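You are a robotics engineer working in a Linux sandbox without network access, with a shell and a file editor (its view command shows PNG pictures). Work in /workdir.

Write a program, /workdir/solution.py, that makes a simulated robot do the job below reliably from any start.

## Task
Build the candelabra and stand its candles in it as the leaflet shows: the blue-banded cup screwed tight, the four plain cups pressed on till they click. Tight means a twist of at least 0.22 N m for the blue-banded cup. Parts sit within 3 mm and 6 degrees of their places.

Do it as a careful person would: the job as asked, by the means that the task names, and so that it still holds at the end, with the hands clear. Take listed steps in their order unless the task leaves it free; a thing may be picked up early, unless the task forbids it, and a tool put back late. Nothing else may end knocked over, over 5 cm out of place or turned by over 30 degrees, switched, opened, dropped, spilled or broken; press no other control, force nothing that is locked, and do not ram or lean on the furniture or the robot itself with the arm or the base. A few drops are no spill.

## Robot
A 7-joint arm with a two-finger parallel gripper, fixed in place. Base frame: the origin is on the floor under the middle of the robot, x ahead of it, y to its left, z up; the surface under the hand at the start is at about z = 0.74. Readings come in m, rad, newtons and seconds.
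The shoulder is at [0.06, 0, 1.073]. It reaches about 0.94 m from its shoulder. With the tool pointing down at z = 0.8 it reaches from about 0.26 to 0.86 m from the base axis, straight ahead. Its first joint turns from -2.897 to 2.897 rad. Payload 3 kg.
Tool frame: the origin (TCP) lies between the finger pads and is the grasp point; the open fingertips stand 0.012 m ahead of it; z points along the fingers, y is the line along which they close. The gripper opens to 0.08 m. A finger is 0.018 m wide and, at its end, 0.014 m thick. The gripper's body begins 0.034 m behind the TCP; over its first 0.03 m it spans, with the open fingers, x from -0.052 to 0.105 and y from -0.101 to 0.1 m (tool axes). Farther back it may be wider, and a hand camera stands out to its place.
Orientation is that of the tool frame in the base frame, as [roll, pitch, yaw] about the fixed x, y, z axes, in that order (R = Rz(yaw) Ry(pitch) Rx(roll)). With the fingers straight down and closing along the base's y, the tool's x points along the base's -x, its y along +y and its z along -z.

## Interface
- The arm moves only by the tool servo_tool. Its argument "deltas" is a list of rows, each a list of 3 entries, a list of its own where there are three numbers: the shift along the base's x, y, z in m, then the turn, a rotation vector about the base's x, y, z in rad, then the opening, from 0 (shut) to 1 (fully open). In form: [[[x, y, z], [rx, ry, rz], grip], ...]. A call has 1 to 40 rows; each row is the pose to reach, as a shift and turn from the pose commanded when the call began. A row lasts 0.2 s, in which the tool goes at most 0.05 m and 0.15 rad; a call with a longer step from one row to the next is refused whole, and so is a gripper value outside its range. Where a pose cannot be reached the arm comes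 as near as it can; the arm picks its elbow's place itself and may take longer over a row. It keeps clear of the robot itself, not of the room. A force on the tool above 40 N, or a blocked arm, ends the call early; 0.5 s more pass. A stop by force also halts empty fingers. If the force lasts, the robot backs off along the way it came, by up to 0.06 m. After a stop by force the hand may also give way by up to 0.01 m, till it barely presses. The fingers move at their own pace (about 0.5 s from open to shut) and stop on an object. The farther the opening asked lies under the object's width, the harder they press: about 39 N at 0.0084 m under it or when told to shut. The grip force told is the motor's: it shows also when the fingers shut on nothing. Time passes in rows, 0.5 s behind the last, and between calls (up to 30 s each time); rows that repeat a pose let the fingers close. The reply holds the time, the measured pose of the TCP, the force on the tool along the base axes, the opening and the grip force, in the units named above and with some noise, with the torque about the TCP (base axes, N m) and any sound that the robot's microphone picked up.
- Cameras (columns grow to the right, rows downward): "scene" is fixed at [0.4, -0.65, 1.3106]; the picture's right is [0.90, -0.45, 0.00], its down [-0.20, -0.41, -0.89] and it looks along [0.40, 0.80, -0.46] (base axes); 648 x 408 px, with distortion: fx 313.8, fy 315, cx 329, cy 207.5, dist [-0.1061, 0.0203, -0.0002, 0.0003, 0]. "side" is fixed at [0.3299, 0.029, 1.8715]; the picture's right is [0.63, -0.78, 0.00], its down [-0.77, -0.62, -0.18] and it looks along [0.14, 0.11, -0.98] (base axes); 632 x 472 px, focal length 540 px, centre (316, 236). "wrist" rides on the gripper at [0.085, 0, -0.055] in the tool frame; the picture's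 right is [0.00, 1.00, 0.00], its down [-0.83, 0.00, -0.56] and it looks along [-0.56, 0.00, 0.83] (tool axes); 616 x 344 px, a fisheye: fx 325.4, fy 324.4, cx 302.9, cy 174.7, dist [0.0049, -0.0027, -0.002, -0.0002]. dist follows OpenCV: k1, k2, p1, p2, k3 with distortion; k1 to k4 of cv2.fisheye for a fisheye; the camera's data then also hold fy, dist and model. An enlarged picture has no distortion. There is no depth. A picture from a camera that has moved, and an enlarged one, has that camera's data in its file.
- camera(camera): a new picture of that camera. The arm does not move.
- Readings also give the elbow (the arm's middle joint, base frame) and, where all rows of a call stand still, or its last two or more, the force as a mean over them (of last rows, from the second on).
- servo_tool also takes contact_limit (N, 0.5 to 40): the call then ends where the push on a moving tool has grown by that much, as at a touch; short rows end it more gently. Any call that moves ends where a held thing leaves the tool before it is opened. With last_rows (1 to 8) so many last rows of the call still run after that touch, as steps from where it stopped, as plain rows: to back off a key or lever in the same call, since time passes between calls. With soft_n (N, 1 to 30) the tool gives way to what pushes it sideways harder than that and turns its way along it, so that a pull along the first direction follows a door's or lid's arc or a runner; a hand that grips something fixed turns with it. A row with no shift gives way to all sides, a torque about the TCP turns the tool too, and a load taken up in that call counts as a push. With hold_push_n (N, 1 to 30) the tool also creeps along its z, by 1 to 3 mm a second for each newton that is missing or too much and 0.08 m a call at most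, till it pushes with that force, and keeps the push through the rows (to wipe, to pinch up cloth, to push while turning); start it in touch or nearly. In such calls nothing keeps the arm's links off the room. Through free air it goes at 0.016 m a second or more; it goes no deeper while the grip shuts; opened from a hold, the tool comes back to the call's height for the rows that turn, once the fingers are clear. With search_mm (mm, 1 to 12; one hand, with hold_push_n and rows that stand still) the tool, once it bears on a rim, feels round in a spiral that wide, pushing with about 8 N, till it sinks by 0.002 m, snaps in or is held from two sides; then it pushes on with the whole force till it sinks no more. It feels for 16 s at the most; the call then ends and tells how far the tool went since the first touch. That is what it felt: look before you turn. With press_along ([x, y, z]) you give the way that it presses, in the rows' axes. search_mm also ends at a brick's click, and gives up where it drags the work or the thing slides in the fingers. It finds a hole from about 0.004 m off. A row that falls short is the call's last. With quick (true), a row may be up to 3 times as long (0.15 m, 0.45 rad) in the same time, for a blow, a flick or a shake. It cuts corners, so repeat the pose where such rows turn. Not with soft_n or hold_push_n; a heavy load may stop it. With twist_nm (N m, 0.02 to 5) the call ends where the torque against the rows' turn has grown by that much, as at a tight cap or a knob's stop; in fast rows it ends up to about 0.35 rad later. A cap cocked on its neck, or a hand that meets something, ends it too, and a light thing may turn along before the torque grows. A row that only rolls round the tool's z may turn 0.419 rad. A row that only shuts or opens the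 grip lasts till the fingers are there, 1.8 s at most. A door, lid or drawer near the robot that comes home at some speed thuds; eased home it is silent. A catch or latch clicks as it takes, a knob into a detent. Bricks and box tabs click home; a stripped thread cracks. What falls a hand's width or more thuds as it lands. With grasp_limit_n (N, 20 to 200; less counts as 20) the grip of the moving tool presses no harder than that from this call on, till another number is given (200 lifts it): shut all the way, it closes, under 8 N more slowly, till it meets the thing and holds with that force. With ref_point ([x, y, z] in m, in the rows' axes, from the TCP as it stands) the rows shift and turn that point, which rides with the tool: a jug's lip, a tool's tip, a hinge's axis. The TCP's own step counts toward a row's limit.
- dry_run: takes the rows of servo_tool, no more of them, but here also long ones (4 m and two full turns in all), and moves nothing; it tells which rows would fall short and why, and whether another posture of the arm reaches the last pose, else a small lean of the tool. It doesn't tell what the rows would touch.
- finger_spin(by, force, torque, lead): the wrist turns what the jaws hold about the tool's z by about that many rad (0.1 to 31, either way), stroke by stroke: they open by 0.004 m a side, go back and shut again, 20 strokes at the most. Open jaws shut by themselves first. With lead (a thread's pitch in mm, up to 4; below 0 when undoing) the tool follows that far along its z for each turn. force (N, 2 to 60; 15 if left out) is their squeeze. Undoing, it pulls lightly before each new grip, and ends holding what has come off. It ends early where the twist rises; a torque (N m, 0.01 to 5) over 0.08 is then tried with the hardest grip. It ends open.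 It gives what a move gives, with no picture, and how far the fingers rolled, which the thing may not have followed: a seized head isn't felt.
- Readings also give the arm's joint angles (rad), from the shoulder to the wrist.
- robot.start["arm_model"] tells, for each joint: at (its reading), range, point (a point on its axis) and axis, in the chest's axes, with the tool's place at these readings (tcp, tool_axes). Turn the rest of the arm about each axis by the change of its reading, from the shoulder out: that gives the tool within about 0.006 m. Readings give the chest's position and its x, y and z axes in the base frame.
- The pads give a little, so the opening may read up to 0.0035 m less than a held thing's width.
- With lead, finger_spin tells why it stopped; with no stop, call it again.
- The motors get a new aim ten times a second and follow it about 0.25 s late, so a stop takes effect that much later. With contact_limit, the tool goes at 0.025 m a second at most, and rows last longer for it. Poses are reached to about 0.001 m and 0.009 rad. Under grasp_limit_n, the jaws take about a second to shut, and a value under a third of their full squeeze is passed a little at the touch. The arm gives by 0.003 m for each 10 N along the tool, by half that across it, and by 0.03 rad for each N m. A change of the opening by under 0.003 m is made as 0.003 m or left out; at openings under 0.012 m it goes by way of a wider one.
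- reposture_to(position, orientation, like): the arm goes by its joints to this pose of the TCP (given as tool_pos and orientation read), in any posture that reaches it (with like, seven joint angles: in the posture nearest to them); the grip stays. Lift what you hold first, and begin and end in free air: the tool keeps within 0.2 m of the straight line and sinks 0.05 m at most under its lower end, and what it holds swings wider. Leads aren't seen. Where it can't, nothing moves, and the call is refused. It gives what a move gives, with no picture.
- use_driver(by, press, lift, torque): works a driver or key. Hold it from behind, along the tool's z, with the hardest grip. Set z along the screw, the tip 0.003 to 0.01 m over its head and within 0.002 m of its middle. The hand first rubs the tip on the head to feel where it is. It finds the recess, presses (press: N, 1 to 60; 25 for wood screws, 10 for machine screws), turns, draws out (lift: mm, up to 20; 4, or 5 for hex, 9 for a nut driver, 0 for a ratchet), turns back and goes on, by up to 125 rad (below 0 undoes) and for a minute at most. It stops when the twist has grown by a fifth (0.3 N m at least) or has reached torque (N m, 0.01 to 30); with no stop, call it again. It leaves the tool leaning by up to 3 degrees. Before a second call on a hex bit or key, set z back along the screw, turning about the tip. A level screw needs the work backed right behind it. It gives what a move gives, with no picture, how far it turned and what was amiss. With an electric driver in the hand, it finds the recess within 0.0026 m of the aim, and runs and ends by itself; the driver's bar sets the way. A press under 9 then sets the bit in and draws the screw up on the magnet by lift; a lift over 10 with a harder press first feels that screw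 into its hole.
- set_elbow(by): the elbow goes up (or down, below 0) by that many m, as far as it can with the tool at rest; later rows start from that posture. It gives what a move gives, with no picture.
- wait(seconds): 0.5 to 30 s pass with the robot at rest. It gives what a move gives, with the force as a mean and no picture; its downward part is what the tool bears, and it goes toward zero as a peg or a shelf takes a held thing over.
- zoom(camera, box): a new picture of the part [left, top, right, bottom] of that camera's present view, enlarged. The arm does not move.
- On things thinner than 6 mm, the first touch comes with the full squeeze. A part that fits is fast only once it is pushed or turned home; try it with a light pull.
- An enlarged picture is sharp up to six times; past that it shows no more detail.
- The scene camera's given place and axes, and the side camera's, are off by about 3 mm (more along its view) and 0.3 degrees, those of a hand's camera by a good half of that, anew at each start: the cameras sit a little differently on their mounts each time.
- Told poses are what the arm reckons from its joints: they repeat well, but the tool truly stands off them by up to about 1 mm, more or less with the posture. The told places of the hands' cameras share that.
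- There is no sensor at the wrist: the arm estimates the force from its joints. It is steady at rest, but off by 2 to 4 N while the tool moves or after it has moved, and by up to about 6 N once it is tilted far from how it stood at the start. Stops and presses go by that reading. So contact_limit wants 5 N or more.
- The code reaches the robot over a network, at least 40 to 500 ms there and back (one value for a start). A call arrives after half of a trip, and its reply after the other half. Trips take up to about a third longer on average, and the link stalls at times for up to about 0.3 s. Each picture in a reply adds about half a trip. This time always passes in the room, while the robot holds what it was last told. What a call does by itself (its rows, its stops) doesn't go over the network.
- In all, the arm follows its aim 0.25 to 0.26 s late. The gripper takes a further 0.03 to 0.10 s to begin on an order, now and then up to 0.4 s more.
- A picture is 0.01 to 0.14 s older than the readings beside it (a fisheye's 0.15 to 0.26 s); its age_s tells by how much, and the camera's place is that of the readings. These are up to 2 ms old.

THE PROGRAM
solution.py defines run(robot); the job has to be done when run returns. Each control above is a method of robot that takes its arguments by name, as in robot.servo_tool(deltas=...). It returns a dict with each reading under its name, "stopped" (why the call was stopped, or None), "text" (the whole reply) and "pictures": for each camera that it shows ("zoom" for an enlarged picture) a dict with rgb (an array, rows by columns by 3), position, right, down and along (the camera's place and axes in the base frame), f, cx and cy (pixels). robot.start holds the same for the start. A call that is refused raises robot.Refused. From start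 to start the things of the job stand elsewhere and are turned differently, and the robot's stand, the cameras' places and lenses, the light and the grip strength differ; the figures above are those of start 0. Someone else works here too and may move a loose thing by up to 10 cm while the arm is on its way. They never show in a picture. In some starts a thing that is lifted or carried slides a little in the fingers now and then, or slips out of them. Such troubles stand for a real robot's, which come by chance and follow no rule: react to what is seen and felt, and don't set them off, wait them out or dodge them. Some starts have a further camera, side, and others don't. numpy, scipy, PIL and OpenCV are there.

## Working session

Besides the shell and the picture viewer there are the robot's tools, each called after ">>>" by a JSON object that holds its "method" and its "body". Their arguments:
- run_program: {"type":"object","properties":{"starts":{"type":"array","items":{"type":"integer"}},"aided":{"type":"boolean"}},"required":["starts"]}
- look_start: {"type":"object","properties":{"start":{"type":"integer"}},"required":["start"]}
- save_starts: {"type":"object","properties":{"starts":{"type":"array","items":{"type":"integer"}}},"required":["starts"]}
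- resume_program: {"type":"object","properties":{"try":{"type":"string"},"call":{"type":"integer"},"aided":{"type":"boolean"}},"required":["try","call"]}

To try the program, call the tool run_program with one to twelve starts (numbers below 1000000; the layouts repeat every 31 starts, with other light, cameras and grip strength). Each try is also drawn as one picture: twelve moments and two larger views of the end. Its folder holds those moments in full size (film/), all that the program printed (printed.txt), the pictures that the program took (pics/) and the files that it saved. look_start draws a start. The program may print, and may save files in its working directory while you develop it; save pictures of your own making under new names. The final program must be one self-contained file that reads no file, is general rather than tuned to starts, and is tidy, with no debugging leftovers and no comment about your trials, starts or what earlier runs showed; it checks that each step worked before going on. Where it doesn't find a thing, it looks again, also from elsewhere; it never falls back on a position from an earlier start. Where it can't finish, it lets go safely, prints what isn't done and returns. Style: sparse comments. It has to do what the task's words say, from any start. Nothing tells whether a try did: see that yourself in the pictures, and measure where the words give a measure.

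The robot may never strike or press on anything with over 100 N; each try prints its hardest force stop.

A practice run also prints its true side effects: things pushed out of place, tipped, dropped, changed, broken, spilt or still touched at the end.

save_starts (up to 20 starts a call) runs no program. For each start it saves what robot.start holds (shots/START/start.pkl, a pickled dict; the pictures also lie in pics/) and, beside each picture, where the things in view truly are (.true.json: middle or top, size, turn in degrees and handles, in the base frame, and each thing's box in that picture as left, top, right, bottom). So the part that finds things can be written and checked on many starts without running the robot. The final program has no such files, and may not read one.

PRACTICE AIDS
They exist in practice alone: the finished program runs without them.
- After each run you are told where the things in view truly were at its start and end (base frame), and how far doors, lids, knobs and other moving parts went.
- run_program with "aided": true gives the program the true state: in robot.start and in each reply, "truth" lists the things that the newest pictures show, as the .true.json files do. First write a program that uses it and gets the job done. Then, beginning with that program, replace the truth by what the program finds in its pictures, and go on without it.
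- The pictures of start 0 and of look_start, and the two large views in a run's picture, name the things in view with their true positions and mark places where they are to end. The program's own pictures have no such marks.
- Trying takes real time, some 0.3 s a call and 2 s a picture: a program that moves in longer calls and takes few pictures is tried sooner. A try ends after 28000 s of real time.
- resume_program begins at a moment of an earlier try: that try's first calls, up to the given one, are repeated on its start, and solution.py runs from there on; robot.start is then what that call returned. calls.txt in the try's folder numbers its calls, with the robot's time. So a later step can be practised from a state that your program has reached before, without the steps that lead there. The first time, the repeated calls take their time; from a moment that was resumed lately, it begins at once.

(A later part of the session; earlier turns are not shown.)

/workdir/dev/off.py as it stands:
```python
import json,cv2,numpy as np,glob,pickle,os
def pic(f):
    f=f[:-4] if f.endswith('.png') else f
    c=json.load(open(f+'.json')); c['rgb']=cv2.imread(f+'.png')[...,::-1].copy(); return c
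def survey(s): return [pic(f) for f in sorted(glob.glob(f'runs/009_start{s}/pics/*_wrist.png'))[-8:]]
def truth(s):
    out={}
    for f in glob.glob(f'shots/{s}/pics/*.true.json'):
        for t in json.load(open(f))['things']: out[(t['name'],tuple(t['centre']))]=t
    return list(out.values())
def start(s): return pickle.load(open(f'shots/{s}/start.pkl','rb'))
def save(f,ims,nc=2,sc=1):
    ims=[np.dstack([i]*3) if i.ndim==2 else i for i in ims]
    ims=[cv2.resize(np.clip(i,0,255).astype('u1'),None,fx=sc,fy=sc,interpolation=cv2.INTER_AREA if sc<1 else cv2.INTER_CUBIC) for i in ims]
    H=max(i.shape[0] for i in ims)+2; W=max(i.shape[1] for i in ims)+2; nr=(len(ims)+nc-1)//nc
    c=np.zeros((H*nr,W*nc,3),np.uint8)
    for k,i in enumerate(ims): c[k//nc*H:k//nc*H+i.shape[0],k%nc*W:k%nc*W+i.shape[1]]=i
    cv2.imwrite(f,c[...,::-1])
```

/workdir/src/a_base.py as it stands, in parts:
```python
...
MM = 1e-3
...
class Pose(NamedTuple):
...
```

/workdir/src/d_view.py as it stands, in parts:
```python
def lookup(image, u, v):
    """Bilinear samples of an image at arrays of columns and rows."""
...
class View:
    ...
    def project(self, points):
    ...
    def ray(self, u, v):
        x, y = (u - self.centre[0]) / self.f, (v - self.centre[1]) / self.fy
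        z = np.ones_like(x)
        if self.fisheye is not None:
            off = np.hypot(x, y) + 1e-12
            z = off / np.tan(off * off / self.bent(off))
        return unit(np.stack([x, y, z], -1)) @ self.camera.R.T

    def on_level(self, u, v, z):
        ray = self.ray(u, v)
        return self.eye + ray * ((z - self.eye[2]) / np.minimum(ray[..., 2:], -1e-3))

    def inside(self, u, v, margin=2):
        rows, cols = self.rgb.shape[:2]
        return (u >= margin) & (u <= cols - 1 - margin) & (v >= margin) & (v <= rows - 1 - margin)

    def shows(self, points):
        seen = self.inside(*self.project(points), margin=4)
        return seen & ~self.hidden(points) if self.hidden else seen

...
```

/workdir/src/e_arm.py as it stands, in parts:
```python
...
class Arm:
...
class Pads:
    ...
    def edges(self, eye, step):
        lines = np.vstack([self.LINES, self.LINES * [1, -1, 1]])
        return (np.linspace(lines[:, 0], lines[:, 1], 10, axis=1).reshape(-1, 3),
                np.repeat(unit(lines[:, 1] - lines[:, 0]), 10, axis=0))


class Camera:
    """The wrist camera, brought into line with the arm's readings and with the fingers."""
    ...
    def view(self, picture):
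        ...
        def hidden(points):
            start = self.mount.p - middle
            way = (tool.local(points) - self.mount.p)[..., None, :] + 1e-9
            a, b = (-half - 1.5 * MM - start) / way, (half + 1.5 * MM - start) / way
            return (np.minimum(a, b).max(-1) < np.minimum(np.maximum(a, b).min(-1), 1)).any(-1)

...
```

>>> {"method": "run_program", "body": {"starts": [3,5], "aided": true}}

```text
start 3: the program ran to its end; ended at 90 s after 66 calls; force stops 0; side effects: none; picture: runs/024_start3/film.png
truly, at the start (base frame, m): candelabra foot middle [0.45, 0.397, 0.834], turned -30.0 degrees; china stem middle [0.829, 0.267, 0.775], turned -103.0 degrees; brass collar middle [-0.004, 0.515, 0.747], turned -138.0 degrees; four-armed branch middle [0.511, 0.167, 0.765], turned -127.0 degrees; china ball middle [0.333, 0.31, 0.756], turned 43.0 degrees; drip pan middle [0.069, 0.581, 0.765], turned -45.0 degrees; blue taper candle middle [0.689, 0.244, 0.796], turned -45.0 degrees; drip pan middle [0.131, 0.52, 0.765], turned -45.0 degrees; blue taper candle middle [0.727, 0.207, 0.796], turned -45.0 degrees; drip pan middle [0.192, 0.458, 0.765], turned -45.0 degrees; blue taper candle middle [0.764, 0.169, 0.796], turned -45.0 degrees; drip pan middle [0.155, 0.606, 0.765], turned -45.0 degrees; blue taper candle middle [0.614, 0.319, 0.796], turned -45.0 degrees; drip pan middle [0.217, 0.544, 0.765], turned -45.0 degrees; cream taper candle middle [0.652, 0.282, 0.796], turned -45.0 degrees; plain brass cup middle [0.155, 0.691, 0.762], turned 106.0 degrees
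truly, at the end (base frame, m): candelabra foot middle [0.45, 0.397, 0.834], turned -30.0 degrees; china stem middle [0.829, 0.267, 0.775], turned -103.0 degrees; brass collar middle [-0.004, 0.515, 0.747], turned -138.0 degrees; four-armed branch middle [0.511, 0.167, 0.765], turned -127.0 degrees; china ball middle [0.333, 0.31, 0.756], turned 43.0 degrees; drip pan middle [0.069, 0.581, 0.765], turned -45.0 degrees; blue taper candle middle [0.689, 0.244, 0.796], turned -45.0 degrees; drip pan middle [0.131, 0.52, 0.765], turned -45.0 degrees; blue taper candle middle [0.727, 0.207, 0.796], turned -45.0 degrees; drip pan middle [0.192, 0.458, 0.765], turned -45.0 degrees; blue taper candle middle [0.764, 0.169, 0.796], turned -45.0 degrees; drip pan middle [0.155, 0.606, 0.765], turned -45.0 degrees; blue taper candle middle [0.614, 0.319, 0.796], turned -45.0 degrees; drip pan middle [0.217, 0.544, 0.765], turned -45.0 degrees; cream taper candle middle [0.652, 0.282, 0.796], turned -45.0 degrees; plain brass cup middle [0.155, 0.691, 0.762], turned 106.0 degrees
0.98 [0.28 0.1  4.41] [-0.46  1.35  1.27 -0.02 -1.4  -0.05] [0.54 0.69 0.35 1.34 1.18 1.24]

start 5: the program ran to its end; ended at 73 s after 66 calls; force stops 0; side effects: none; picture: runs/024_start5/film.png
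truly, at the start (base frame, m): candelabra foot middle [0.69, -0.112, 0.834], turned -168.0 degrees; china stem middle [0.553, -0.53, 0.775], turned -20.0 degrees; brass collar middle [0.802, -0.166, 0.747], turned 96.0 degrees; four-armed branch middle [0.549, -0.344, 0.765], turned 111.0 degrees; china ball middle [0.518, -0.162, 0.756], turned 16.0 degrees; drip pan middle [0.591, 0.244, 0.765], turned -86.0 degrees; blue taper candle middle [0.751, -0.387, 0.796], turned -99.0 degrees; drip pan middle [0.597, 0.157, 0.765], turned -86.0 degrees; blue taper candle middle [0.742, -0.439, 0.796], turned -99.0 degrees; drip pan middle [0.603, 0.07, 0.765], turned -86.0 degrees; blue taper candle middle [0.734, -0.491, 0.796], turned -99.0 degrees; drip pan middle [0.672, 0.206, 0.765], turned -86.0 degrees; blue taper candle middle [0.768, -0.282, 0.796], turned -99.0 degrees; drip pan middle [0.678, 0.118, 0.765], turned -86.0 degrees; cream taper candle middle [0.76, -0.334, 0.796], turned -99.0 degrees; plain brass cup middle [0.59, 0.344, 0.754], turned 67.0 degrees
truly, at the end (base frame, m): candelabra foot middle [0.69, -0.112, 0.834], turned -168.0 degrees; china stem middle [0.553, -0.53, 0.775], turned -20.0 degrees; brass collar middle [0.802, -0.166, 0.747], turned 96.0 degrees; four-armed branch middle [0.549, -0.344, 0.765], turned 111.0 degrees; china ball middle [0.518, -0.162, 0.756], turned 16.0 degrees; drip pan middle [0.591, 0.244, 0.765], turned -86.0 degrees; blue taper candle middle [0.751, -0.387, 0.796], turned -99.0 degrees; drip pan middle [0.597, 0.157, 0.765], turned -86.0 degrees; blue taper candle middle [0.742, -0.439, 0.796], turned -99.0 degrees; drip pan middle [0.603, 0.07, 0.765], turned -86.0 degrees; blue taper candle middle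 [0.734, -0.491, 0.796], turned -99.0 degrees; drip pan middle [0.672, 0.206, 0.765], turned -86.0 degrees; blue taper candle middle [0.768, -0.282, 0.796], turned -99.0 degrees; drip pan middle [0.678, 0.118, 0.765], turned -86.0 degrees; cream taper candle middle [0.76, -0.334, 0.796], turned -99.0 degrees; plain brass cup middle [0.59, 0.344, 0.754], turned 67.0 degrees
0.97 [1.45 0.89 5.42] [ 0.6  -1.02  1.39  0.32 -0.14 -1.08] [0.45 0.51 0.16 1.08 1.3  1.45]
```

```bash
cd /workdir && cat > dev/ld.py <<'EOF'
import sys,time; sys.path.insert(0,'dev')
from off import *
exec(''.join(open(f).read() for f in sorted(glob.glob('src/*.py'))))
np.set_printoptions(precision=2,suppress=True,linewidth=170)
def rig(s):
    class Rb: start=start(s); Refused=ValueError
    arm=Arm(Rb); return arm,Camera(arm)
def load(run,s):
    d=pickle.load(open(f'runs/{run}_start{s}/sv.pkl','rb')); arm,cam=rig(s); base=arm.robot.start['pictures']['wrist']; vs=[]
    cam.mount=Pose(*d['mount'])
    for rgb,c,t in d['views']:
        arm.pose=Pose(*t); told=arm.pose@cam.MOUNT; cam.errors=[]
        vs.append(cam.view(dict(base,rgb=rgb,position=told.p,right=told.R[:,0],down=told.R[:,1],along=told.R[:,2])))
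    return arm,cam,vs
EOF
cat > dev/t1.py <<'EOF'
exec(open('dev/ld.py').read())
arm,cam,vs=load('024',5)
ims=[]
for v in [vs[i] for i in (2,5,6,13,16,18)]:
    u,w=np.meshgrid(np.arange(616.),np.arange(344.)); h=v.hidden(v.on_level(u,w,.74)); im=v.rgb.copy(); im[h]=im[h]*.6+[100,0,0]; ims.append(im)
save('dev/t.png',ims,2)
EOF
python dev/t1.py
```

```text
(no output)
```

View /workdir/dev/t.png

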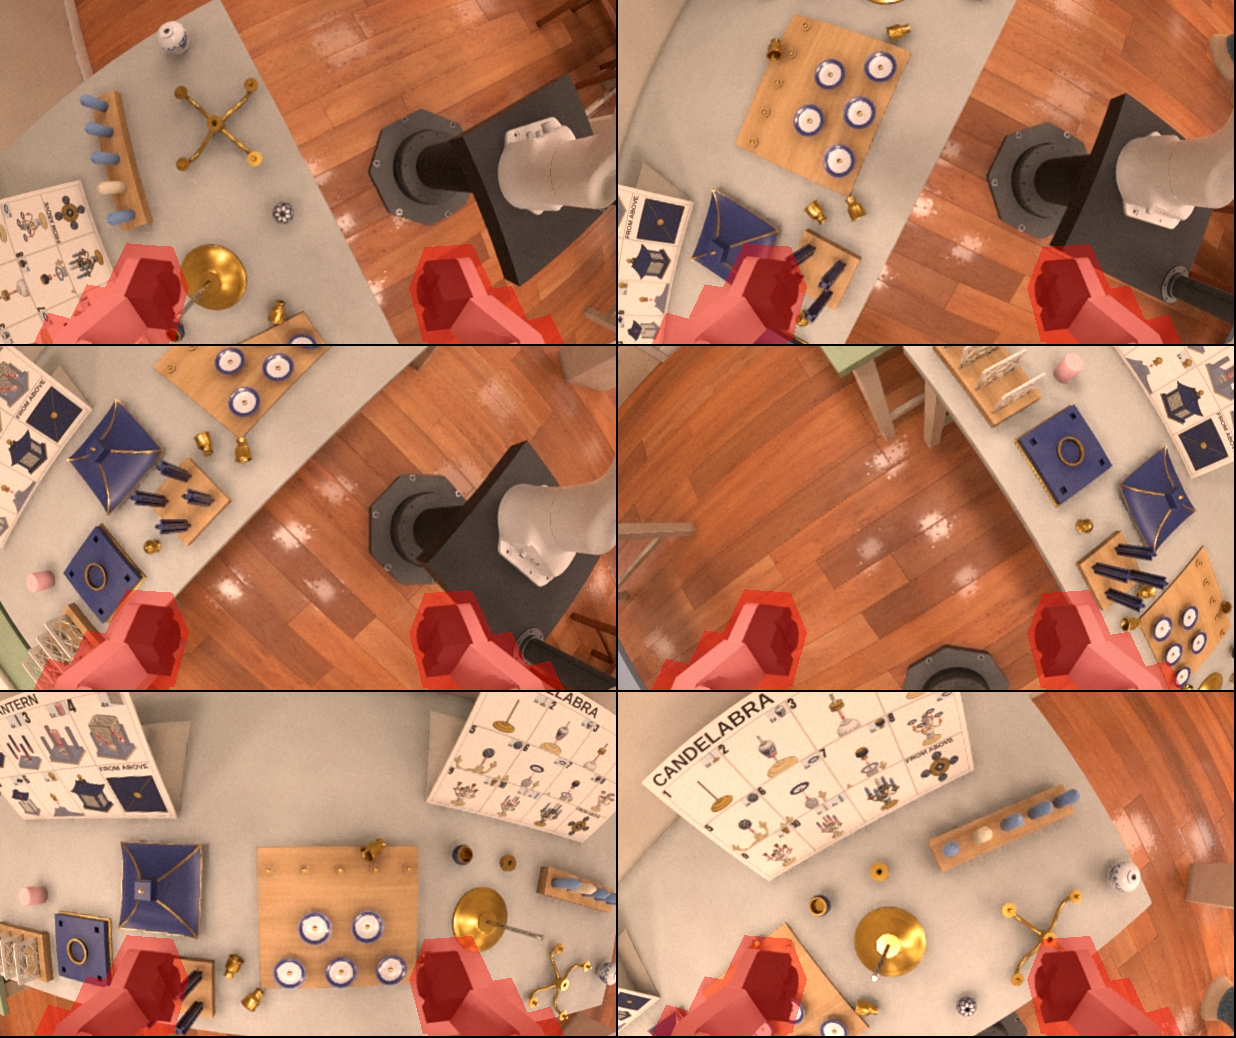

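```bash
cd /workdir && cat > src/f_room.py <<'EOF'


def disc(radius):
    size = 2 * int(round(radius)) + 1
    return cv2.getStructuringElement(cv2.MORPH_ELLIPSE, (size, size))


def large_patches(mask, area):
    _, labels, stats, _ = cv2.connectedComponentsWithStats(mask.astype(np.uint8), connectivity=4)
    return mask & (stats[:, cv2.CC_STAT_AREA] >= area)[labels]


def roughness(view):
    smooth = cv2.GaussianBlur(view.contrast, (0, 0), 0.8)
    return np.sqrt(sum((cv2.Sobel(smooth, -1, *d) ** 2).sum(2) for d in ((1, 0), (0, 1)))) / 8


def table_tone(views):
    """The most common tone of the smooth and light parts of the pictures."""
    tones = np.vstack([cv2.blur(v.tones, (5, 5))[(roughness(v) < 0.01) & (v.rgb[..., 1] > 90)][::7] for v in views])
    counts, *edges = np.histogram2d(*tones[:, :2].T, bins=np.arange(-0.5, 0.5, 0.005))
    peak = np.unravel_index(ndimage.gaussian_filter(counts, 1.5).argmax(), counts.shape)
    near = np.linalg.norm(tones[:, :2] - edges[0][list(peak)], axis=1) < 0.02
    return np.median(tones[near], axis=0)


def colours(view, tone):
    """Masks of the materials in a picture, by their tones against the table's."""
    red, yellow, light = (view.tones - tone).transpose(2, 0, 1)
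    brass = yellow - 0.9 * red > 0.27
    return dict(brass=brass, wood=~brass & (red > 0.13) & (yellow > 0.17), blue=yellow < -0.15,
                grey=(np.abs(red) < 0.06) & (np.abs(yellow) < 0.08) & (light < 0.15))


def bare(view, tone):
    """Where a picture shows bare table, and where wood."""
    colour = colours(view, tone)
    table = large_patches(colour["grey"] & (roughness(view) < 0.022), 7000)
    for _ in range(2):
        table = colour["grey"] & (cv2.dilate(table.astype(np.uint8), disc(1)) > 0)
    wood = cv2.morphologyEx(colour["wood"].astype(np.uint8), cv2.MORPH_OPEN, disc(2)) > 0
    return table, large_patches(wood, 500)
EOF
cat > dev/t1.py <<'EOF'
exec(open('dev/ld.py').read())
ims=[]
for s,ii in ((5,(2,16,18)),(3,(6,15,17))):
  arm,cam,vs=load('024',s); tone=table_tone(vs); print(tone)
  for v in [vs[i] for i in ii]:
    t,w=bare(v,tone); im=v.rgb.copy(); im[t]=im[t]*.5+[0,100,0]; im[w]=im[w]*.5+[100,0,100]; ims.append(im)
save('dev/t.png',ims,2)
EOF
python dev/t1.py
```

```text
[0.17 0.15 5.2 ]
[0.   0.05 5.07]
```

View /workdir/dev/t.png

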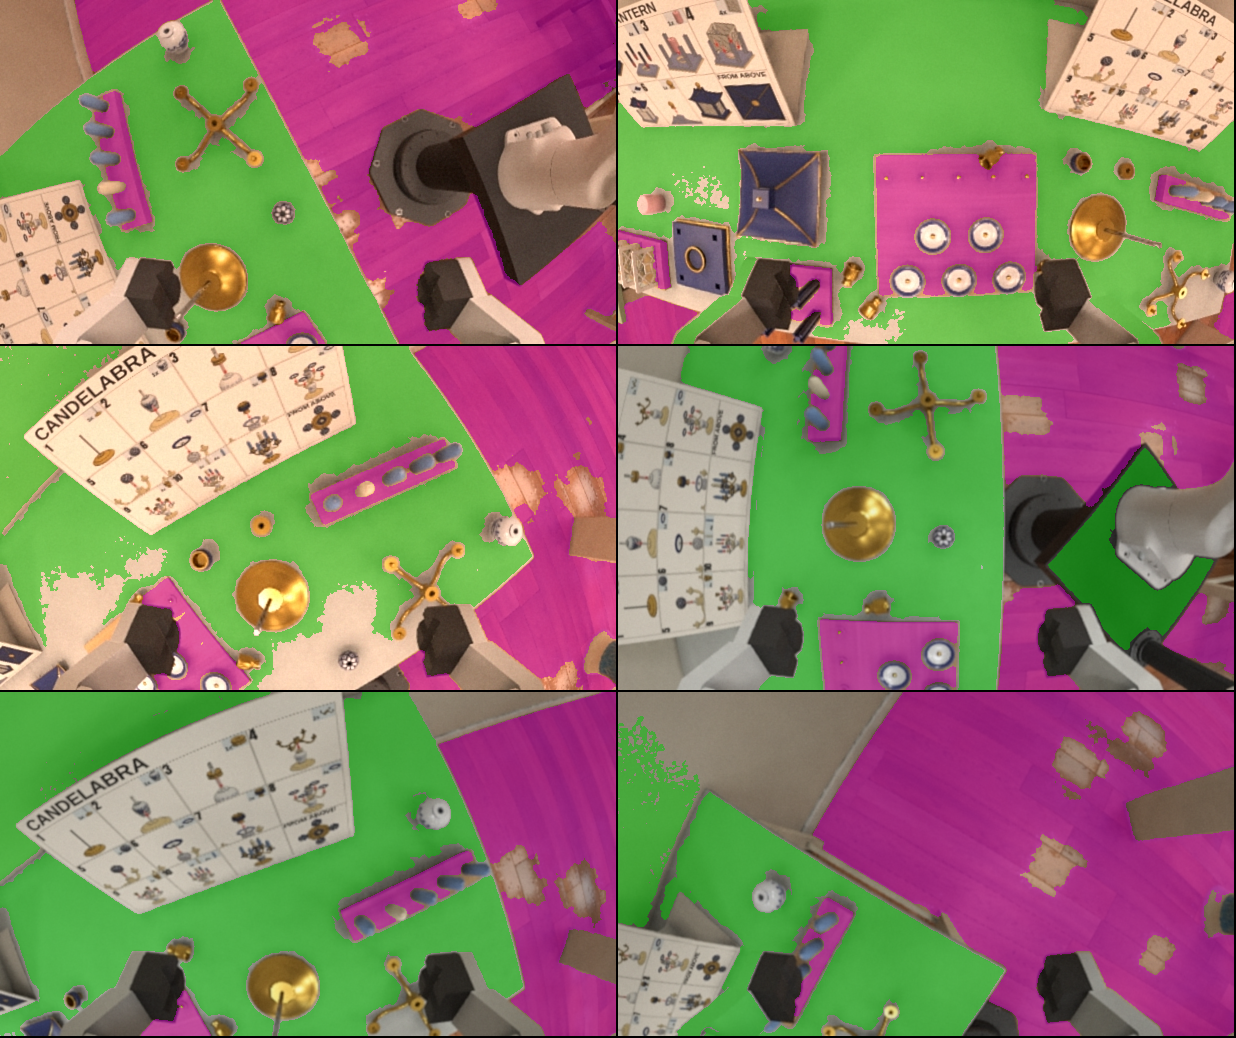

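```bash
cd /workdir && python - <<'EOF'
s=open('src/f_room.py').read()
i=s.index('def colours(')
s=s[:i]+'''def materials(view, tone):
    """Masks of what a picture shows, by its tones against the table's."""
    red, yellow, light = (view.tones - tone).transpose(2, 0, 1)
    brass = yellow - 0.9 * red > 0.27
    grey = (np.abs(red) < 0.06) & (np.abs(yellow) < 0.08) & (light < 0.3) & (light > -0.9)
    table = large_patches(grey & (roughness(view) < 0.022), 7000)
    table = grey & (cv2.dilate(table.astype(np.uint8), disc(2)) > 0)
    brown = ~brass & (red > 0.13) & (yellow > 0.17)
    brown = large_patches(cv2.morphologyEx(brown.astype(np.uint8), cv2.MORPH_OPEN, disc(2)) > 0, 500)
    return dict(brass=brass, blue=yellow < -0.12, table=table, wood=brown & (red < yellow), ground=table | brown)


class Plan:
    """What pictures from above show of each place of a level grid, at any height."""
    CELL, CELLS, SPREAD, SIZE = 4 * MM, 520, 1.7, 900

    def __init__(self, views, middle):
        self.corner = middle[:2] - self.CELL * self.CELLS / 2
        self.tone, self.sheets = table_tone(views), []
        slopes = np.linspace(-self.SPREAD, self.SPREAD, self.SIZE)
        rays = np.stack([*np.meshgrid(slopes, slopes), np.full((self.SIZE,) * 2, -1.0)], -1)
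        for view in views:
            u, v = (a.astype(np.float32) for a in view.project(view.eye + rays))
            rows, cols = view.rgb.shape[:2]
            seen = view.shows(view.eye + view.ray(*np.meshgrid(np.arange(0.0, cols, 4), np.arange(0.0, rows, 4))))
            seen = cv2.resize(cv2.erode(seen.astype(np.uint8), disc(1)), (cols, rows)) > 0
            masks = dict(materials(view, self.tone), seen=seen)
            self.sheets.append((view.eye, {name: cv2.remap((mask & seen).astype(np.uint8), u, v, cv2.INTER_NEAREST)
                                           for name, mask in masks.items()}))

    def votes(self, name, z):
        total = np.zeros((self.CELLS,) * 2, np.uint8)
        for eye, masks in self.sheets:
            scale = (self.SIZE - 1) / (2 * self.SPREAD * (eye[2] - z))
            mapping = np.c_[np.eye(2) * scale * self.CELL, (self.corner - eye[:2]) * scale + (self.SIZE - 1) / 2]
            total += cv2.warpAffine(masks[name], mapping, total.shape, flags=cv2.WARP_INVERSE_MAP | cv2.INTER_NEAREST)
        return total

    def share(self, name, z):
        return self.votes(name, z) / np.maximum(self.votes("seen", z), 2)

    def places(self, mask, z):
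        rows, cols = np.nonzero(mask)
        return np.c_[self.corner + np.c_[cols, rows] * self.CELL, np.full(len(rows), z)]

    def at(self, image, points):
        cols, rows = np.clip(np.round((points[..., :2] - self.corner) / self.CELL).astype(int), 0, self.CELLS - 1).T
        return image[rows, cols]
'''
open('src/f_room.py','w').write(s)
EOF
cat > dev/t1.py <<'EOF'
exec(open('dev/ld.py').read())
ims=[]
for s in (5,3):
  arm,cam,vs=load('024',s); t0=time.time(); P=Plan(vs,arm.chain.shoulder); print(time.time()-t0)
  zs=np.r_[4:30:4,32:320:8]*MM
  sol=np.array([(P.votes('ground',.74+z)==0)&(P.votes('seen',.74+z)>=1) for z in zs]); print(time.time()-t0)
  sol[0]&=P.votes('seen',.744)>=2
  lab,n=ndimage.label(sol); sol=np.isin(lab,np.unique(lab[0])[1:])
  H=(sol*zs[:,None,None]).max(0)
  a=cv2.applyColorMap((np.sqrt(H/.32)*255).astype('u1'),cv2.COLORMAP_TURBO)[...,::-1]
  b=np.dstack([P.share('brass',.754),1-P.share('ground',.754),P.share('blue',.76)])*255; b[P.votes('seen',.754)<2]=40
  b[P.share('wood',.748)>.5]=(90,60,30)
  sl=(slice(100,440),slice(300,520)) if s==5 else (slice(210,500),slice(180,520))
  ims+=[a[sl][::-1],b[sl][::-1]]
save('dev/t.png',ims,2,1.8)
EOF
python dev/t1.py
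```

```text
1.6440789699554443
2.0524516105651855
1.3680510520935059
1.723362922668457
```

View /workdir/dev/t.png

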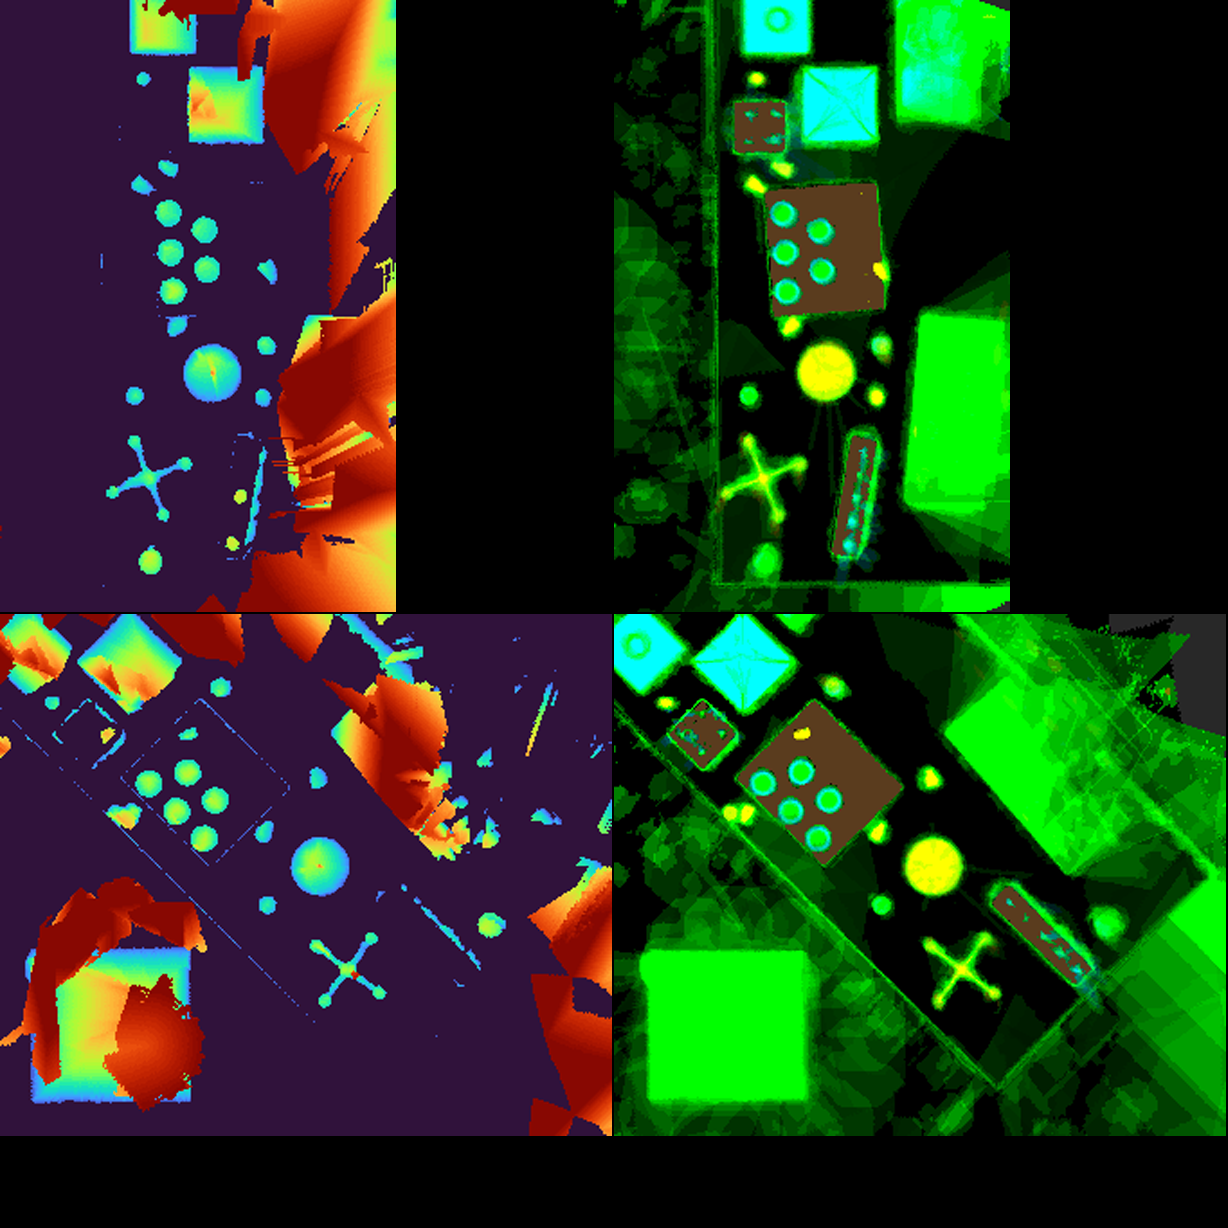

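```bash
cd /workdir && cat > dev/t1.py <<'EOF'
exec(open('dev/ld.py').read())
ims=[]
def col(H): return cv2.applyColorMap((np.sqrt(np.clip(H,0,.32)/.32)*255).astype('u1'),cv2.COLORMAP_TURBO)[...,::-1]
for s in (5,3):
  arm,cam,vs=load('024',s); t0=time.time(); P=Plan(vs,arm.chain.shoulder)
  slopes = np.linspace(-P.SPREAD, P.SPREAD, P.SIZE); rays = np.stack([*np.meshgrid(slopes, slopes), np.full((P.SIZE,) * 2, -1.0)], -1)
  for view,(eye,m) in zip(vs,P.sheets):
    g=lookup(view.contrast[...,2].copy(),*view.project(view.eye+rays)); w=m['seen'].astype('f4')
    g=cv2.GaussianBlur(g,(0,0),1.5)-cv2.GaussianBlur(g,(0,0),5); g=g/np.sqrt(cv2.GaussianBlur(g*g,(0,0),6)+.03**2)
    m['g']=g*w; m['gg']=g*g*w
  def tot(name,z):
        total = np.zeros((P.CELLS,) * 2, 'f4')
        for eye, masks in P.sheets:
            scale = (P.SIZE - 1) / (2 * P.SPREAD * (eye[2] - z))
            mapping = np.c_[np.eye(2) * scale * P.CELL, (P.corner - eye[:2]) * scale + (P.SIZE - 1) / 2]
            total += cv2.warpAffine(masks[name], mapping, total.shape, flags=cv2.WARP_INVERSE_MAP | cv2.INTER_NEAREST)
        return total
  zs=np.r_[4:320:6]*MM; prev=None; sol=[]; sc=[]
  for z in zs:
    n=P.votes('seen',.74+z); open_=P.votes('ground',.74+z)>0
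    if prev is None or z<.035: cur=~open_&(n>=2)
    else: cur=~open_&(prev|(cv2.dilate(prev.astype('u1'),disc(1))>0)&(n>=4))&(n>=1)
    sol.append(cur); prev=cur
    a=tot('g',.74+z); b=tot('gg',.74+z); sc.append((a*a-b)/np.maximum(n*(n-1.),6)*cur)
  sol=np.array(sol); H=(sol*zs[:,None,None]).max(0)
  sc=ndimage.gaussian_filter(np.array(sc),(1,2.5,2.5)); best=zs[sc.argmax(0)]; conf=sc.max(0)
  sl=(slice(100,440),slice(350,520)) if s==5 else (slice(230,500),slice(230,520))
  ims+=[x[sl][::-1] for x in (col(H),col(best*(conf>.04)*(H>0)),np.dstack([conf*800]*3))]
save('dev/t.png',ims,3,1.5)
EOF
python dev/t1.py
```

```text
(no output)
```

View /workdir/dev/t.png

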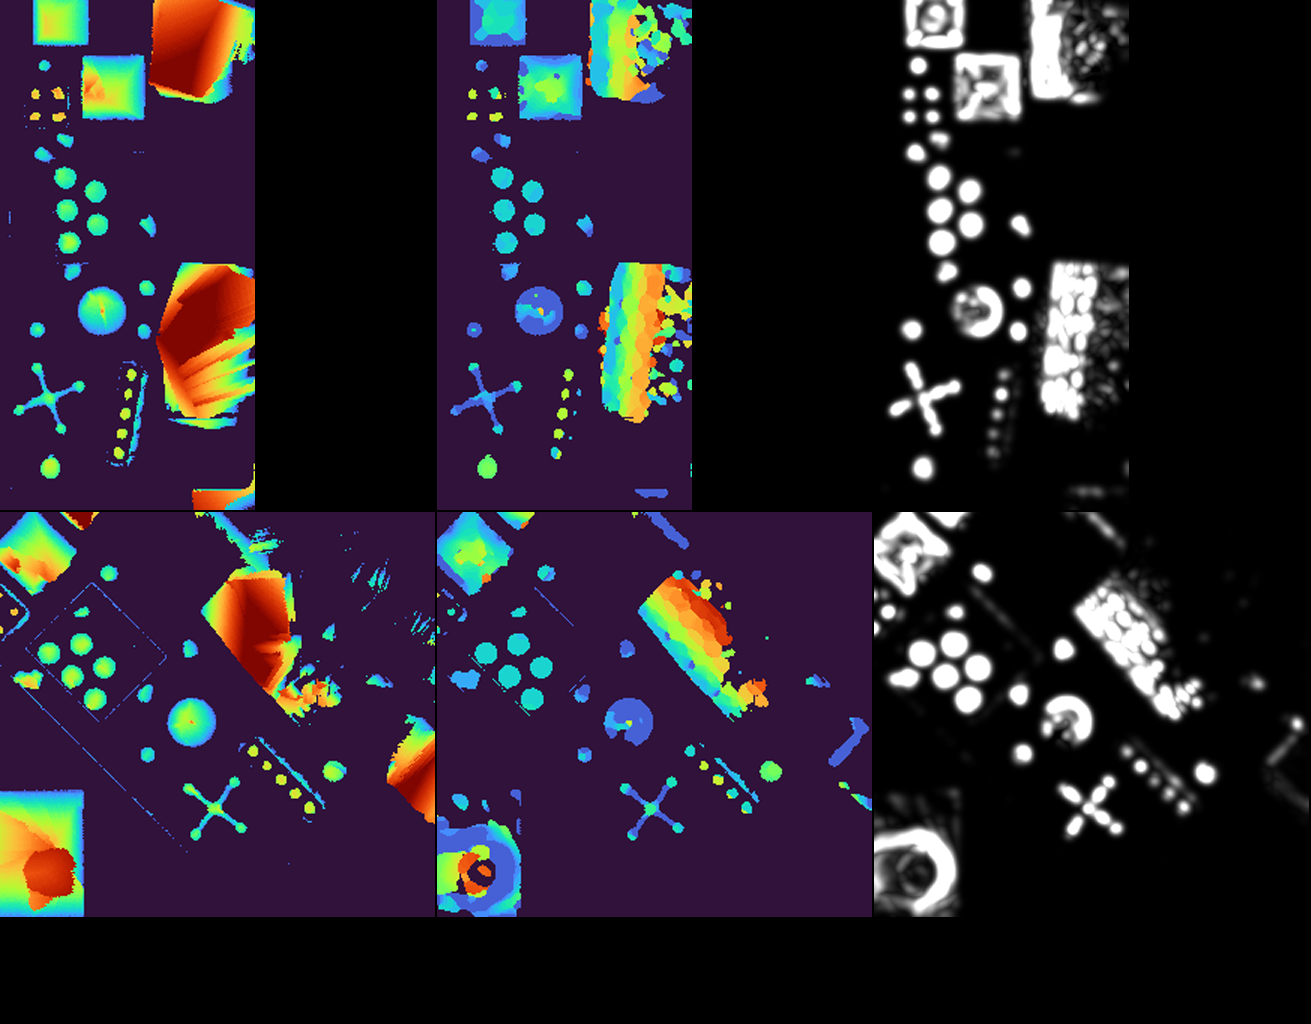

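```bash
cd /workdir && python - <<'EOF'
s=open('src/f_room.py').read()
i=s.index('class Plan:')
s=s[:i]+'''class Plan:
    """What pictures from above show of each place of a level grid, at any height."""
    CELL, CELLS, SPREAD, SIZE = 4 * MM, 520, 1.7, 900

    def __init__(self, views, middle):
        self.corner = middle[:2] - self.CELL * self.CELLS / 2
        self.tone, self.sheets = table_tone(views), []
        slopes = np.linspace(-self.SPREAD, self.SPREAD, self.SIZE)
        rays = np.stack([*np.meshgrid(slopes, slopes), np.full((self.SIZE,) * 2, -1.0)], -1)
        for view in views:
            u, v = (a.astype(np.float32) for a in view.project(view.eye + rays))
            rows, cols = view.rgb.shape[:2]
            seen = view.shows(view.eye + view.ray(*np.meshgrid(np.arange(0.0, cols, 4), np.arange(0.0, rows, 4))))
            seen = cv2.resize(cv2.erode(seen.astype(np.uint8), disc(1)), (cols, rows)) > 0
            sheet = {name: cv2.remap((mask & seen).astype(np.uint8), u, v, cv2.INTER_NEAREST)
                     for name, mask in dict(materials(view, self.tone), seen=seen).items()}
            grey = lookup(view.contrast, u, v)[..., 2]
            grain = cv2.GaussianBlur(grey, (0, 0), 1.5) - cv2.GaussianBlur(grey, (0, 0), 5)
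            sheet["grain"] = sheet["seen"] * grain / np.sqrt(cv2.GaussianBlur(grain ** 2, (0, 0), 6) + 1e-3)
            self.sheets.append((view.eye, sheet))

    def layers(self, name, z):
        for eye, sheet in self.sheets:
            scale = (self.SIZE - 1) / (2 * self.SPREAD * (eye[2] - z))
            mapping = np.c_[np.eye(2) * scale * self.CELL, (self.corner - eye[:2]) * scale + (self.SIZE - 1) / 2]
            yield cv2.warpAffine(sheet[name], mapping, (self.CELLS,) * 2, flags=cv2.WARP_INVERSE_MAP)

    def votes(self, name, z):
        return sum(self.layers(name, z))

    def share(self, name, z):
        return self.votes(name, z) / np.maximum(self.votes("seen", z), 2)

    def heights(self, table):
        """How high things reach over each place: no higher than the ground shows behind them and,
        for broad things, than the level where the pictures agree."""
        levels = np.arange(4, 320, 6) * MM
        top, solid, agreement = np.zeros((self.CELLS,) * 2), True, []
        for h in levels:
            seen, grains = self.votes("seen", table + h), list(self.layers("grain", table + h))
            borne = h < 35 * MM or solid | (grown(solid, 1) & (seen >= 4))
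            solid = borne & (seen >= 2) & (self.votes("ground", table + h) <= (seen >= 5))
            top[solid] = h
            pairs = np.maximum(seen * (seen - np.float32(1)), 6)
            agreement.append((sum(grains) ** 2 - sum(g * g for g in grains)) / pairs * solid)
        agreement = ndimage.gaussian_filter(np.array(agreement), (1, 2.5, 2.5))
        sure = large_patches(agreement.max(0) > 0.2, 250)
        distance, nearest = ndimage.distance_transform_edt(~sure, return_indices=True)
        surface = ndimage.maximum_filter(levels[agreement.argmax(0)][tuple(nearest)], 5) + 12 * MM
        broad = grown(~grown(top == 0, 9), 14) & (distance < 20)
        top = np.where(broad, np.minimum(top, surface), top)
        return top * grown(ndimage.binary_erosion(top > 0, np.ones((2, 2))), 1)

    def places(self, mask, z):
        rows, cols = np.nonzero(mask)
        return np.c_[self.corner + np.c_[cols, rows] * self.CELL, np.broadcast_to(z, mask.shape)[mask]]

    def at(self, image, points):
        cols, rows = np.clip(np.round((points[..., :2] - self.corner) / self.CELL).astype(int), 0, self.CELLS - 1).T
        return image[rows, cols]
'''
s=s.replace('''def large_patches''','''def grown(mask, by):
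    return cv2.dilate(mask.astype(np.uint8), disc(by)) > 0


def large_patches''')
s=s.replace("table = grey & (cv2.dilate(table.astype(np.uint8), disc(2)) > 0)","table = grey & grown(table, 2)")
s=s.replace("brown = large_patches(cv2.morphologyEx(brown.astype(np.uint8), cv2.MORPH_OPEN, disc(2)) > 0, 500)","brown = large_patches(grown(~grown(~brown, 2), 2), 500)")
open('src/f_room.py','w').write(s)
EOF
cat >> dev/ld.py <<'EOF'
def col(H): return cv2.applyColorMap((np.sqrt(np.clip(H,0,.32)/.32)*255).astype('u1'),cv2.COLORMAP_TURBO)[...,::-1]
EOF
cat > dev/t1.py <<'EOF'
exec(open('dev/ld.py').read())
ims=[]
for s in (5,3):
  arm,cam,vs=load('024',s); t0=time.time(); P=Plan(vs,arm.chain.shoulder); H=P.heights(.74); print(time.time()-t0)
  sl=(slice(100,400),slice(350,520)) if s==5 else (slice(220,520),slice(200,520))
  ims+=[col(H)[sl][::-1]]
cv2.imwrite('dev/t.png',cv2.resize(np.hstack(ims)[...,::-1],None,fx=2.4,fy=2.4,interpolation=cv2.INTER_NEAREST))
EOF
python dev/t1.py
```

```text
3.352186679840088
2.9584386348724365
```

View /workdir/dev/t.png

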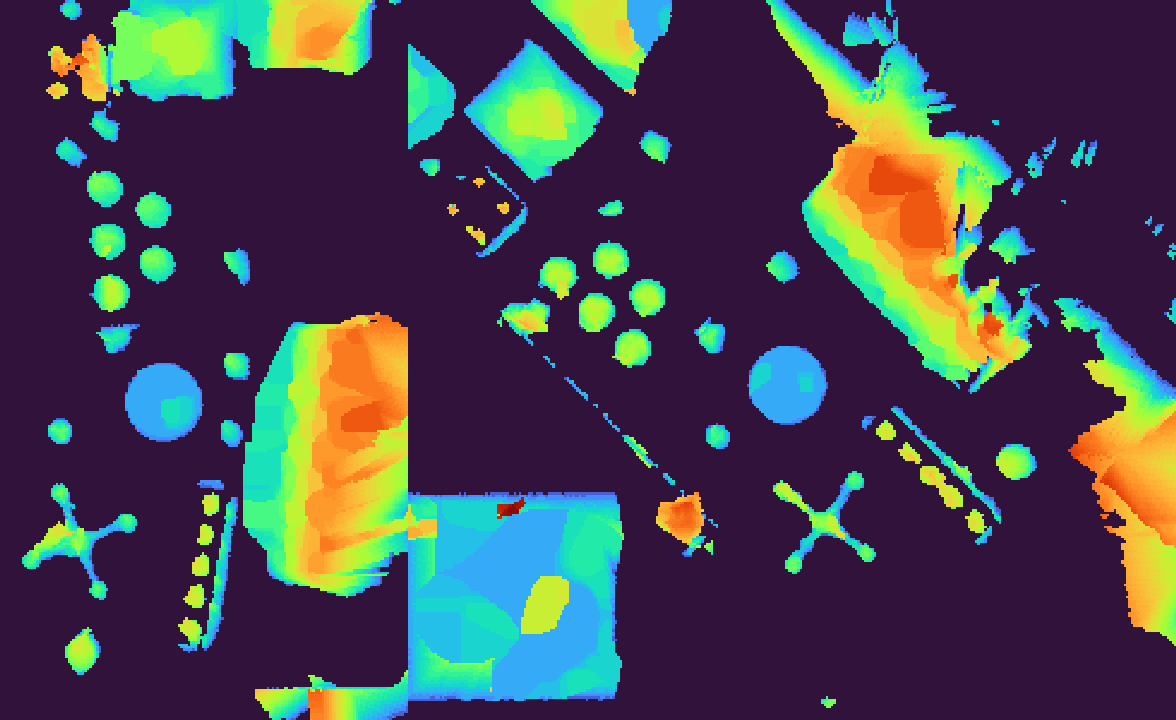

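```bash
cd /workdir && python - <<'EOF'
s=open('src/f_room.py').read()
i=s.index('    def heights('); j=s.index('    def places(')
s=s[:i]+'''    def heights(self, table):
        """How high things reach over each place: up to where the ground shows behind them or,
        for broad things with a pattern, up to the level at which the pictures agree."""
        levels = np.arange(4, 320, 6) * MM
        top, solid, agreement = np.zeros((self.CELLS,) * 2), True, []
        for h in levels:
            seen, ground = self.votes("seen", table + h), self.votes("ground", table + h)
            solid = (solid | (h < 35 * MM)) & (seen >= 2) & (ground == 0)
            top[solid] = h
            grains = list(self.layers("grain", table + h))
            pairs = np.maximum(seen * (seen - np.float32(1)), 6)
            agreement.append((sum(grains) ** 2 - sum(g * g for g in grains)) / pairs * (ground <= seen // 4))
        agreement = ndimage.gaussian_filter(np.array(agreement), (1, 2.5, 2.5))
        sure = large_patches(agreement.max(0) > 0.2, 400)
        surface = ndimage.median_filter(levels[agreement.argmax(0)], 5)
        distance, nearest = ndimage.distance_transform_edt(~sure, return_indices=True)
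        broad = grown(~grown(top == 0, 9), 14)
        ceiling = surface[tuple(nearest)] + 15 * MM + 2 * distance * self.CELL
        top = np.where(broad, np.minimum(top, ceiling), top) * ndimage.binary_opening(top > 0, np.ones((2, 2)))
        return np.maximum(top, surface * (sure & (surface > 40 * MM)))

'''+s[j:]
open('src/f_room.py','w').write(s)
EOF
python dev/t1.py
```

```text
3.3922972679138184
3.2094013690948486
```

View /workdir/dev/t.png

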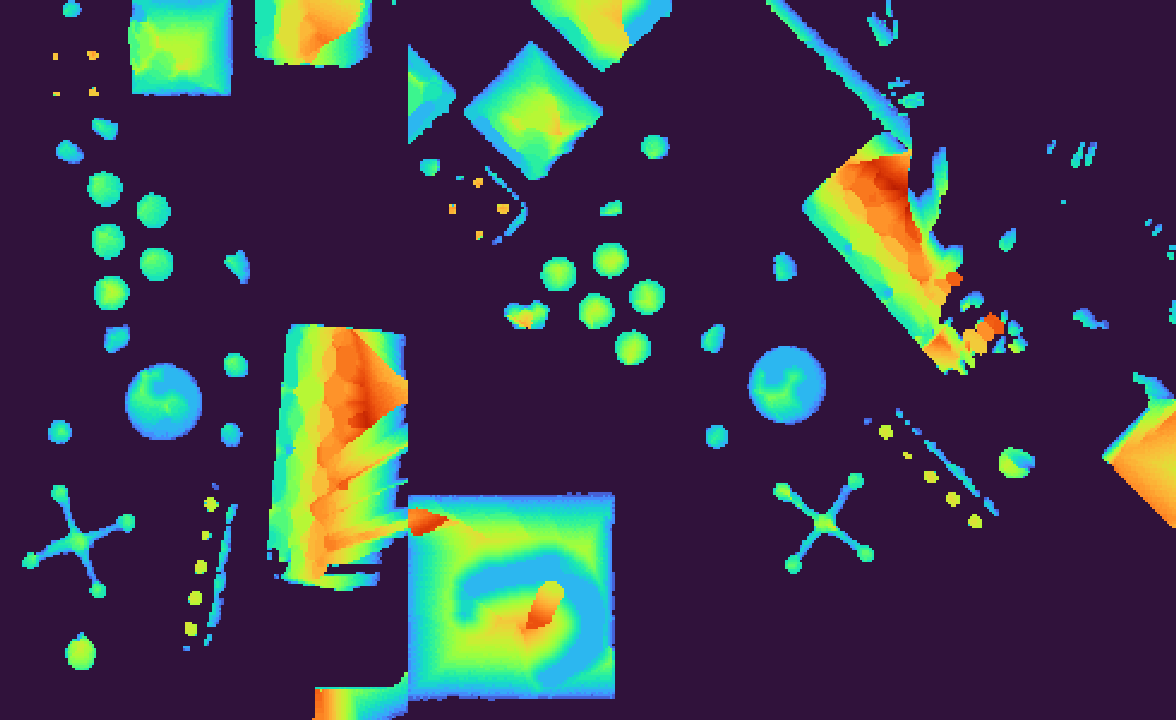

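```bash
cd /workdir && cat > dev/t2.py <<'EOF'
exec(open('dev/ld.py').read())
ims=[]
arm,cam,vs=load('024',3); tone=table_tone(vs)
X=np.array([[.68,.52,.74+.15]])
for i,v in enumerate(vs):
    u,w=v.project(X)
    if not v.inside(u,w)[0]: continue
    m=materials(v,tone); t=m['table']; im=v.rgb.copy(); im[t]=im[t]*.5+[0,100,0]; ims.append(im); print(i,(cv2.blur(v.tones,(9,9))-tone)[int(w[0]),int(u[0])])
save('dev/t.png',ims,3,.7)
EOF
python dev/t2.py
```

```text
5 [ 0.08  0.04 -0.32]
6 [0.03 0.01 0.12]
13 [0.03 0.02 0.18]
14 [0.04 0.03 0.08]
15 [ 0.03 -0.01 -0.21]
16 [0.03 0.02 0.22]
17 [0.03 0.02 0.18]
```

View /workdir/dev/t.png

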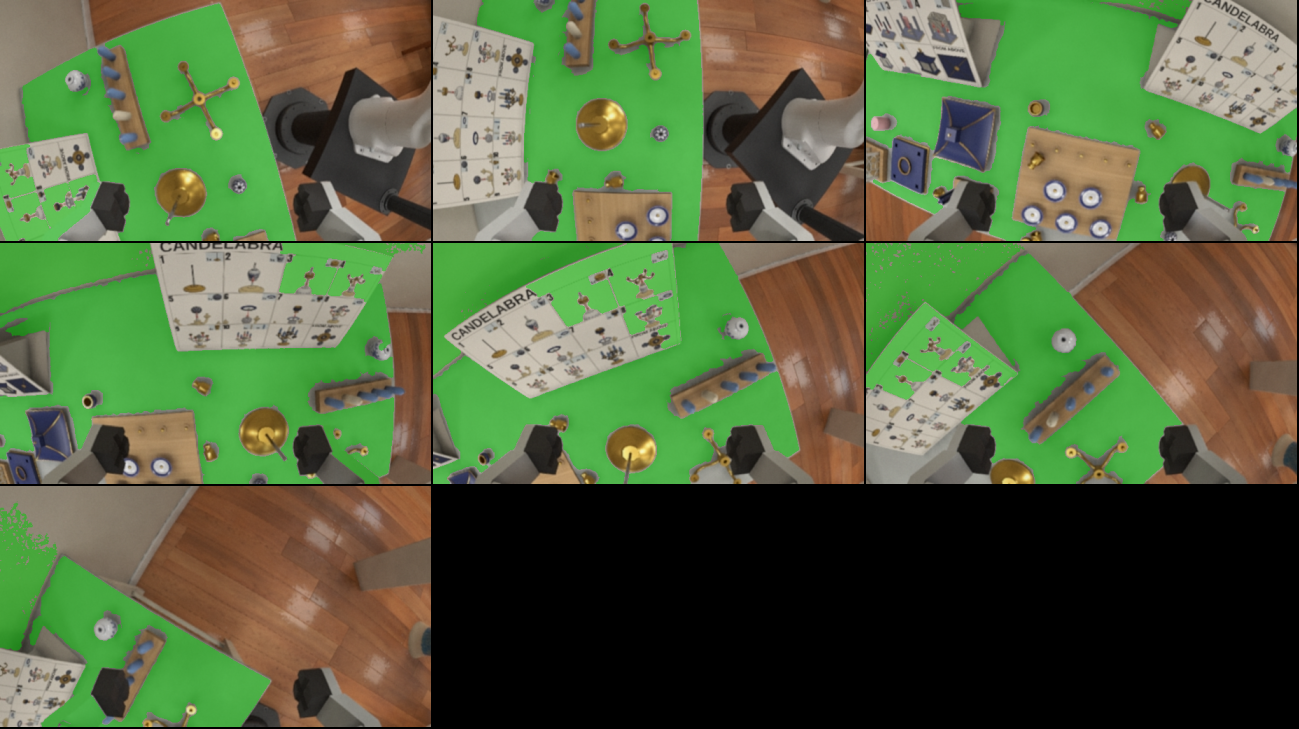

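```bash
cd /workdir && python - <<'EOF'
s=open('src/f_room.py').read()
s=s.replace('''    table = large_patches(grey & (roughness(view) < 0.022), 7000)
    table = grey & grown(table, 2)
''','''    rough = roughness(view)
    table = large_patches(~grown(~grey | (rough > max(0.011, 3 * np.percentile(rough, 15))), 2), 3500)
    table = grey & grown(ndimage.binary_dilation(table, iterations=9, mask=grey & (rough < 0.028)), 2)
''')
s=s.replace(" / pairs * (ground <= seen // 4))"," / pairs)")
s=s.replace('''        top = np.where(broad, np.minimum(top, ceiling), top) * ndimage.binary_opening(top > 0, np.ones((2, 2)))
        return np.maximum(top, surface * (sure & (surface > 40 * MM)))
''','''        top = np.where(broad, np.minimum(top, ceiling), top)
        top *= ndimage.binary_opening(top > 0, np.ones((2, 2))) | (top > 60 * MM)
        return np.maximum(top, surface * (sure & (surface > 40 * MM)))
''')
open('src/f_room.py','w').write(s)
EOF
python dev/t1.py
```

```text
3.4161324501037598
3.0881357192993164
```

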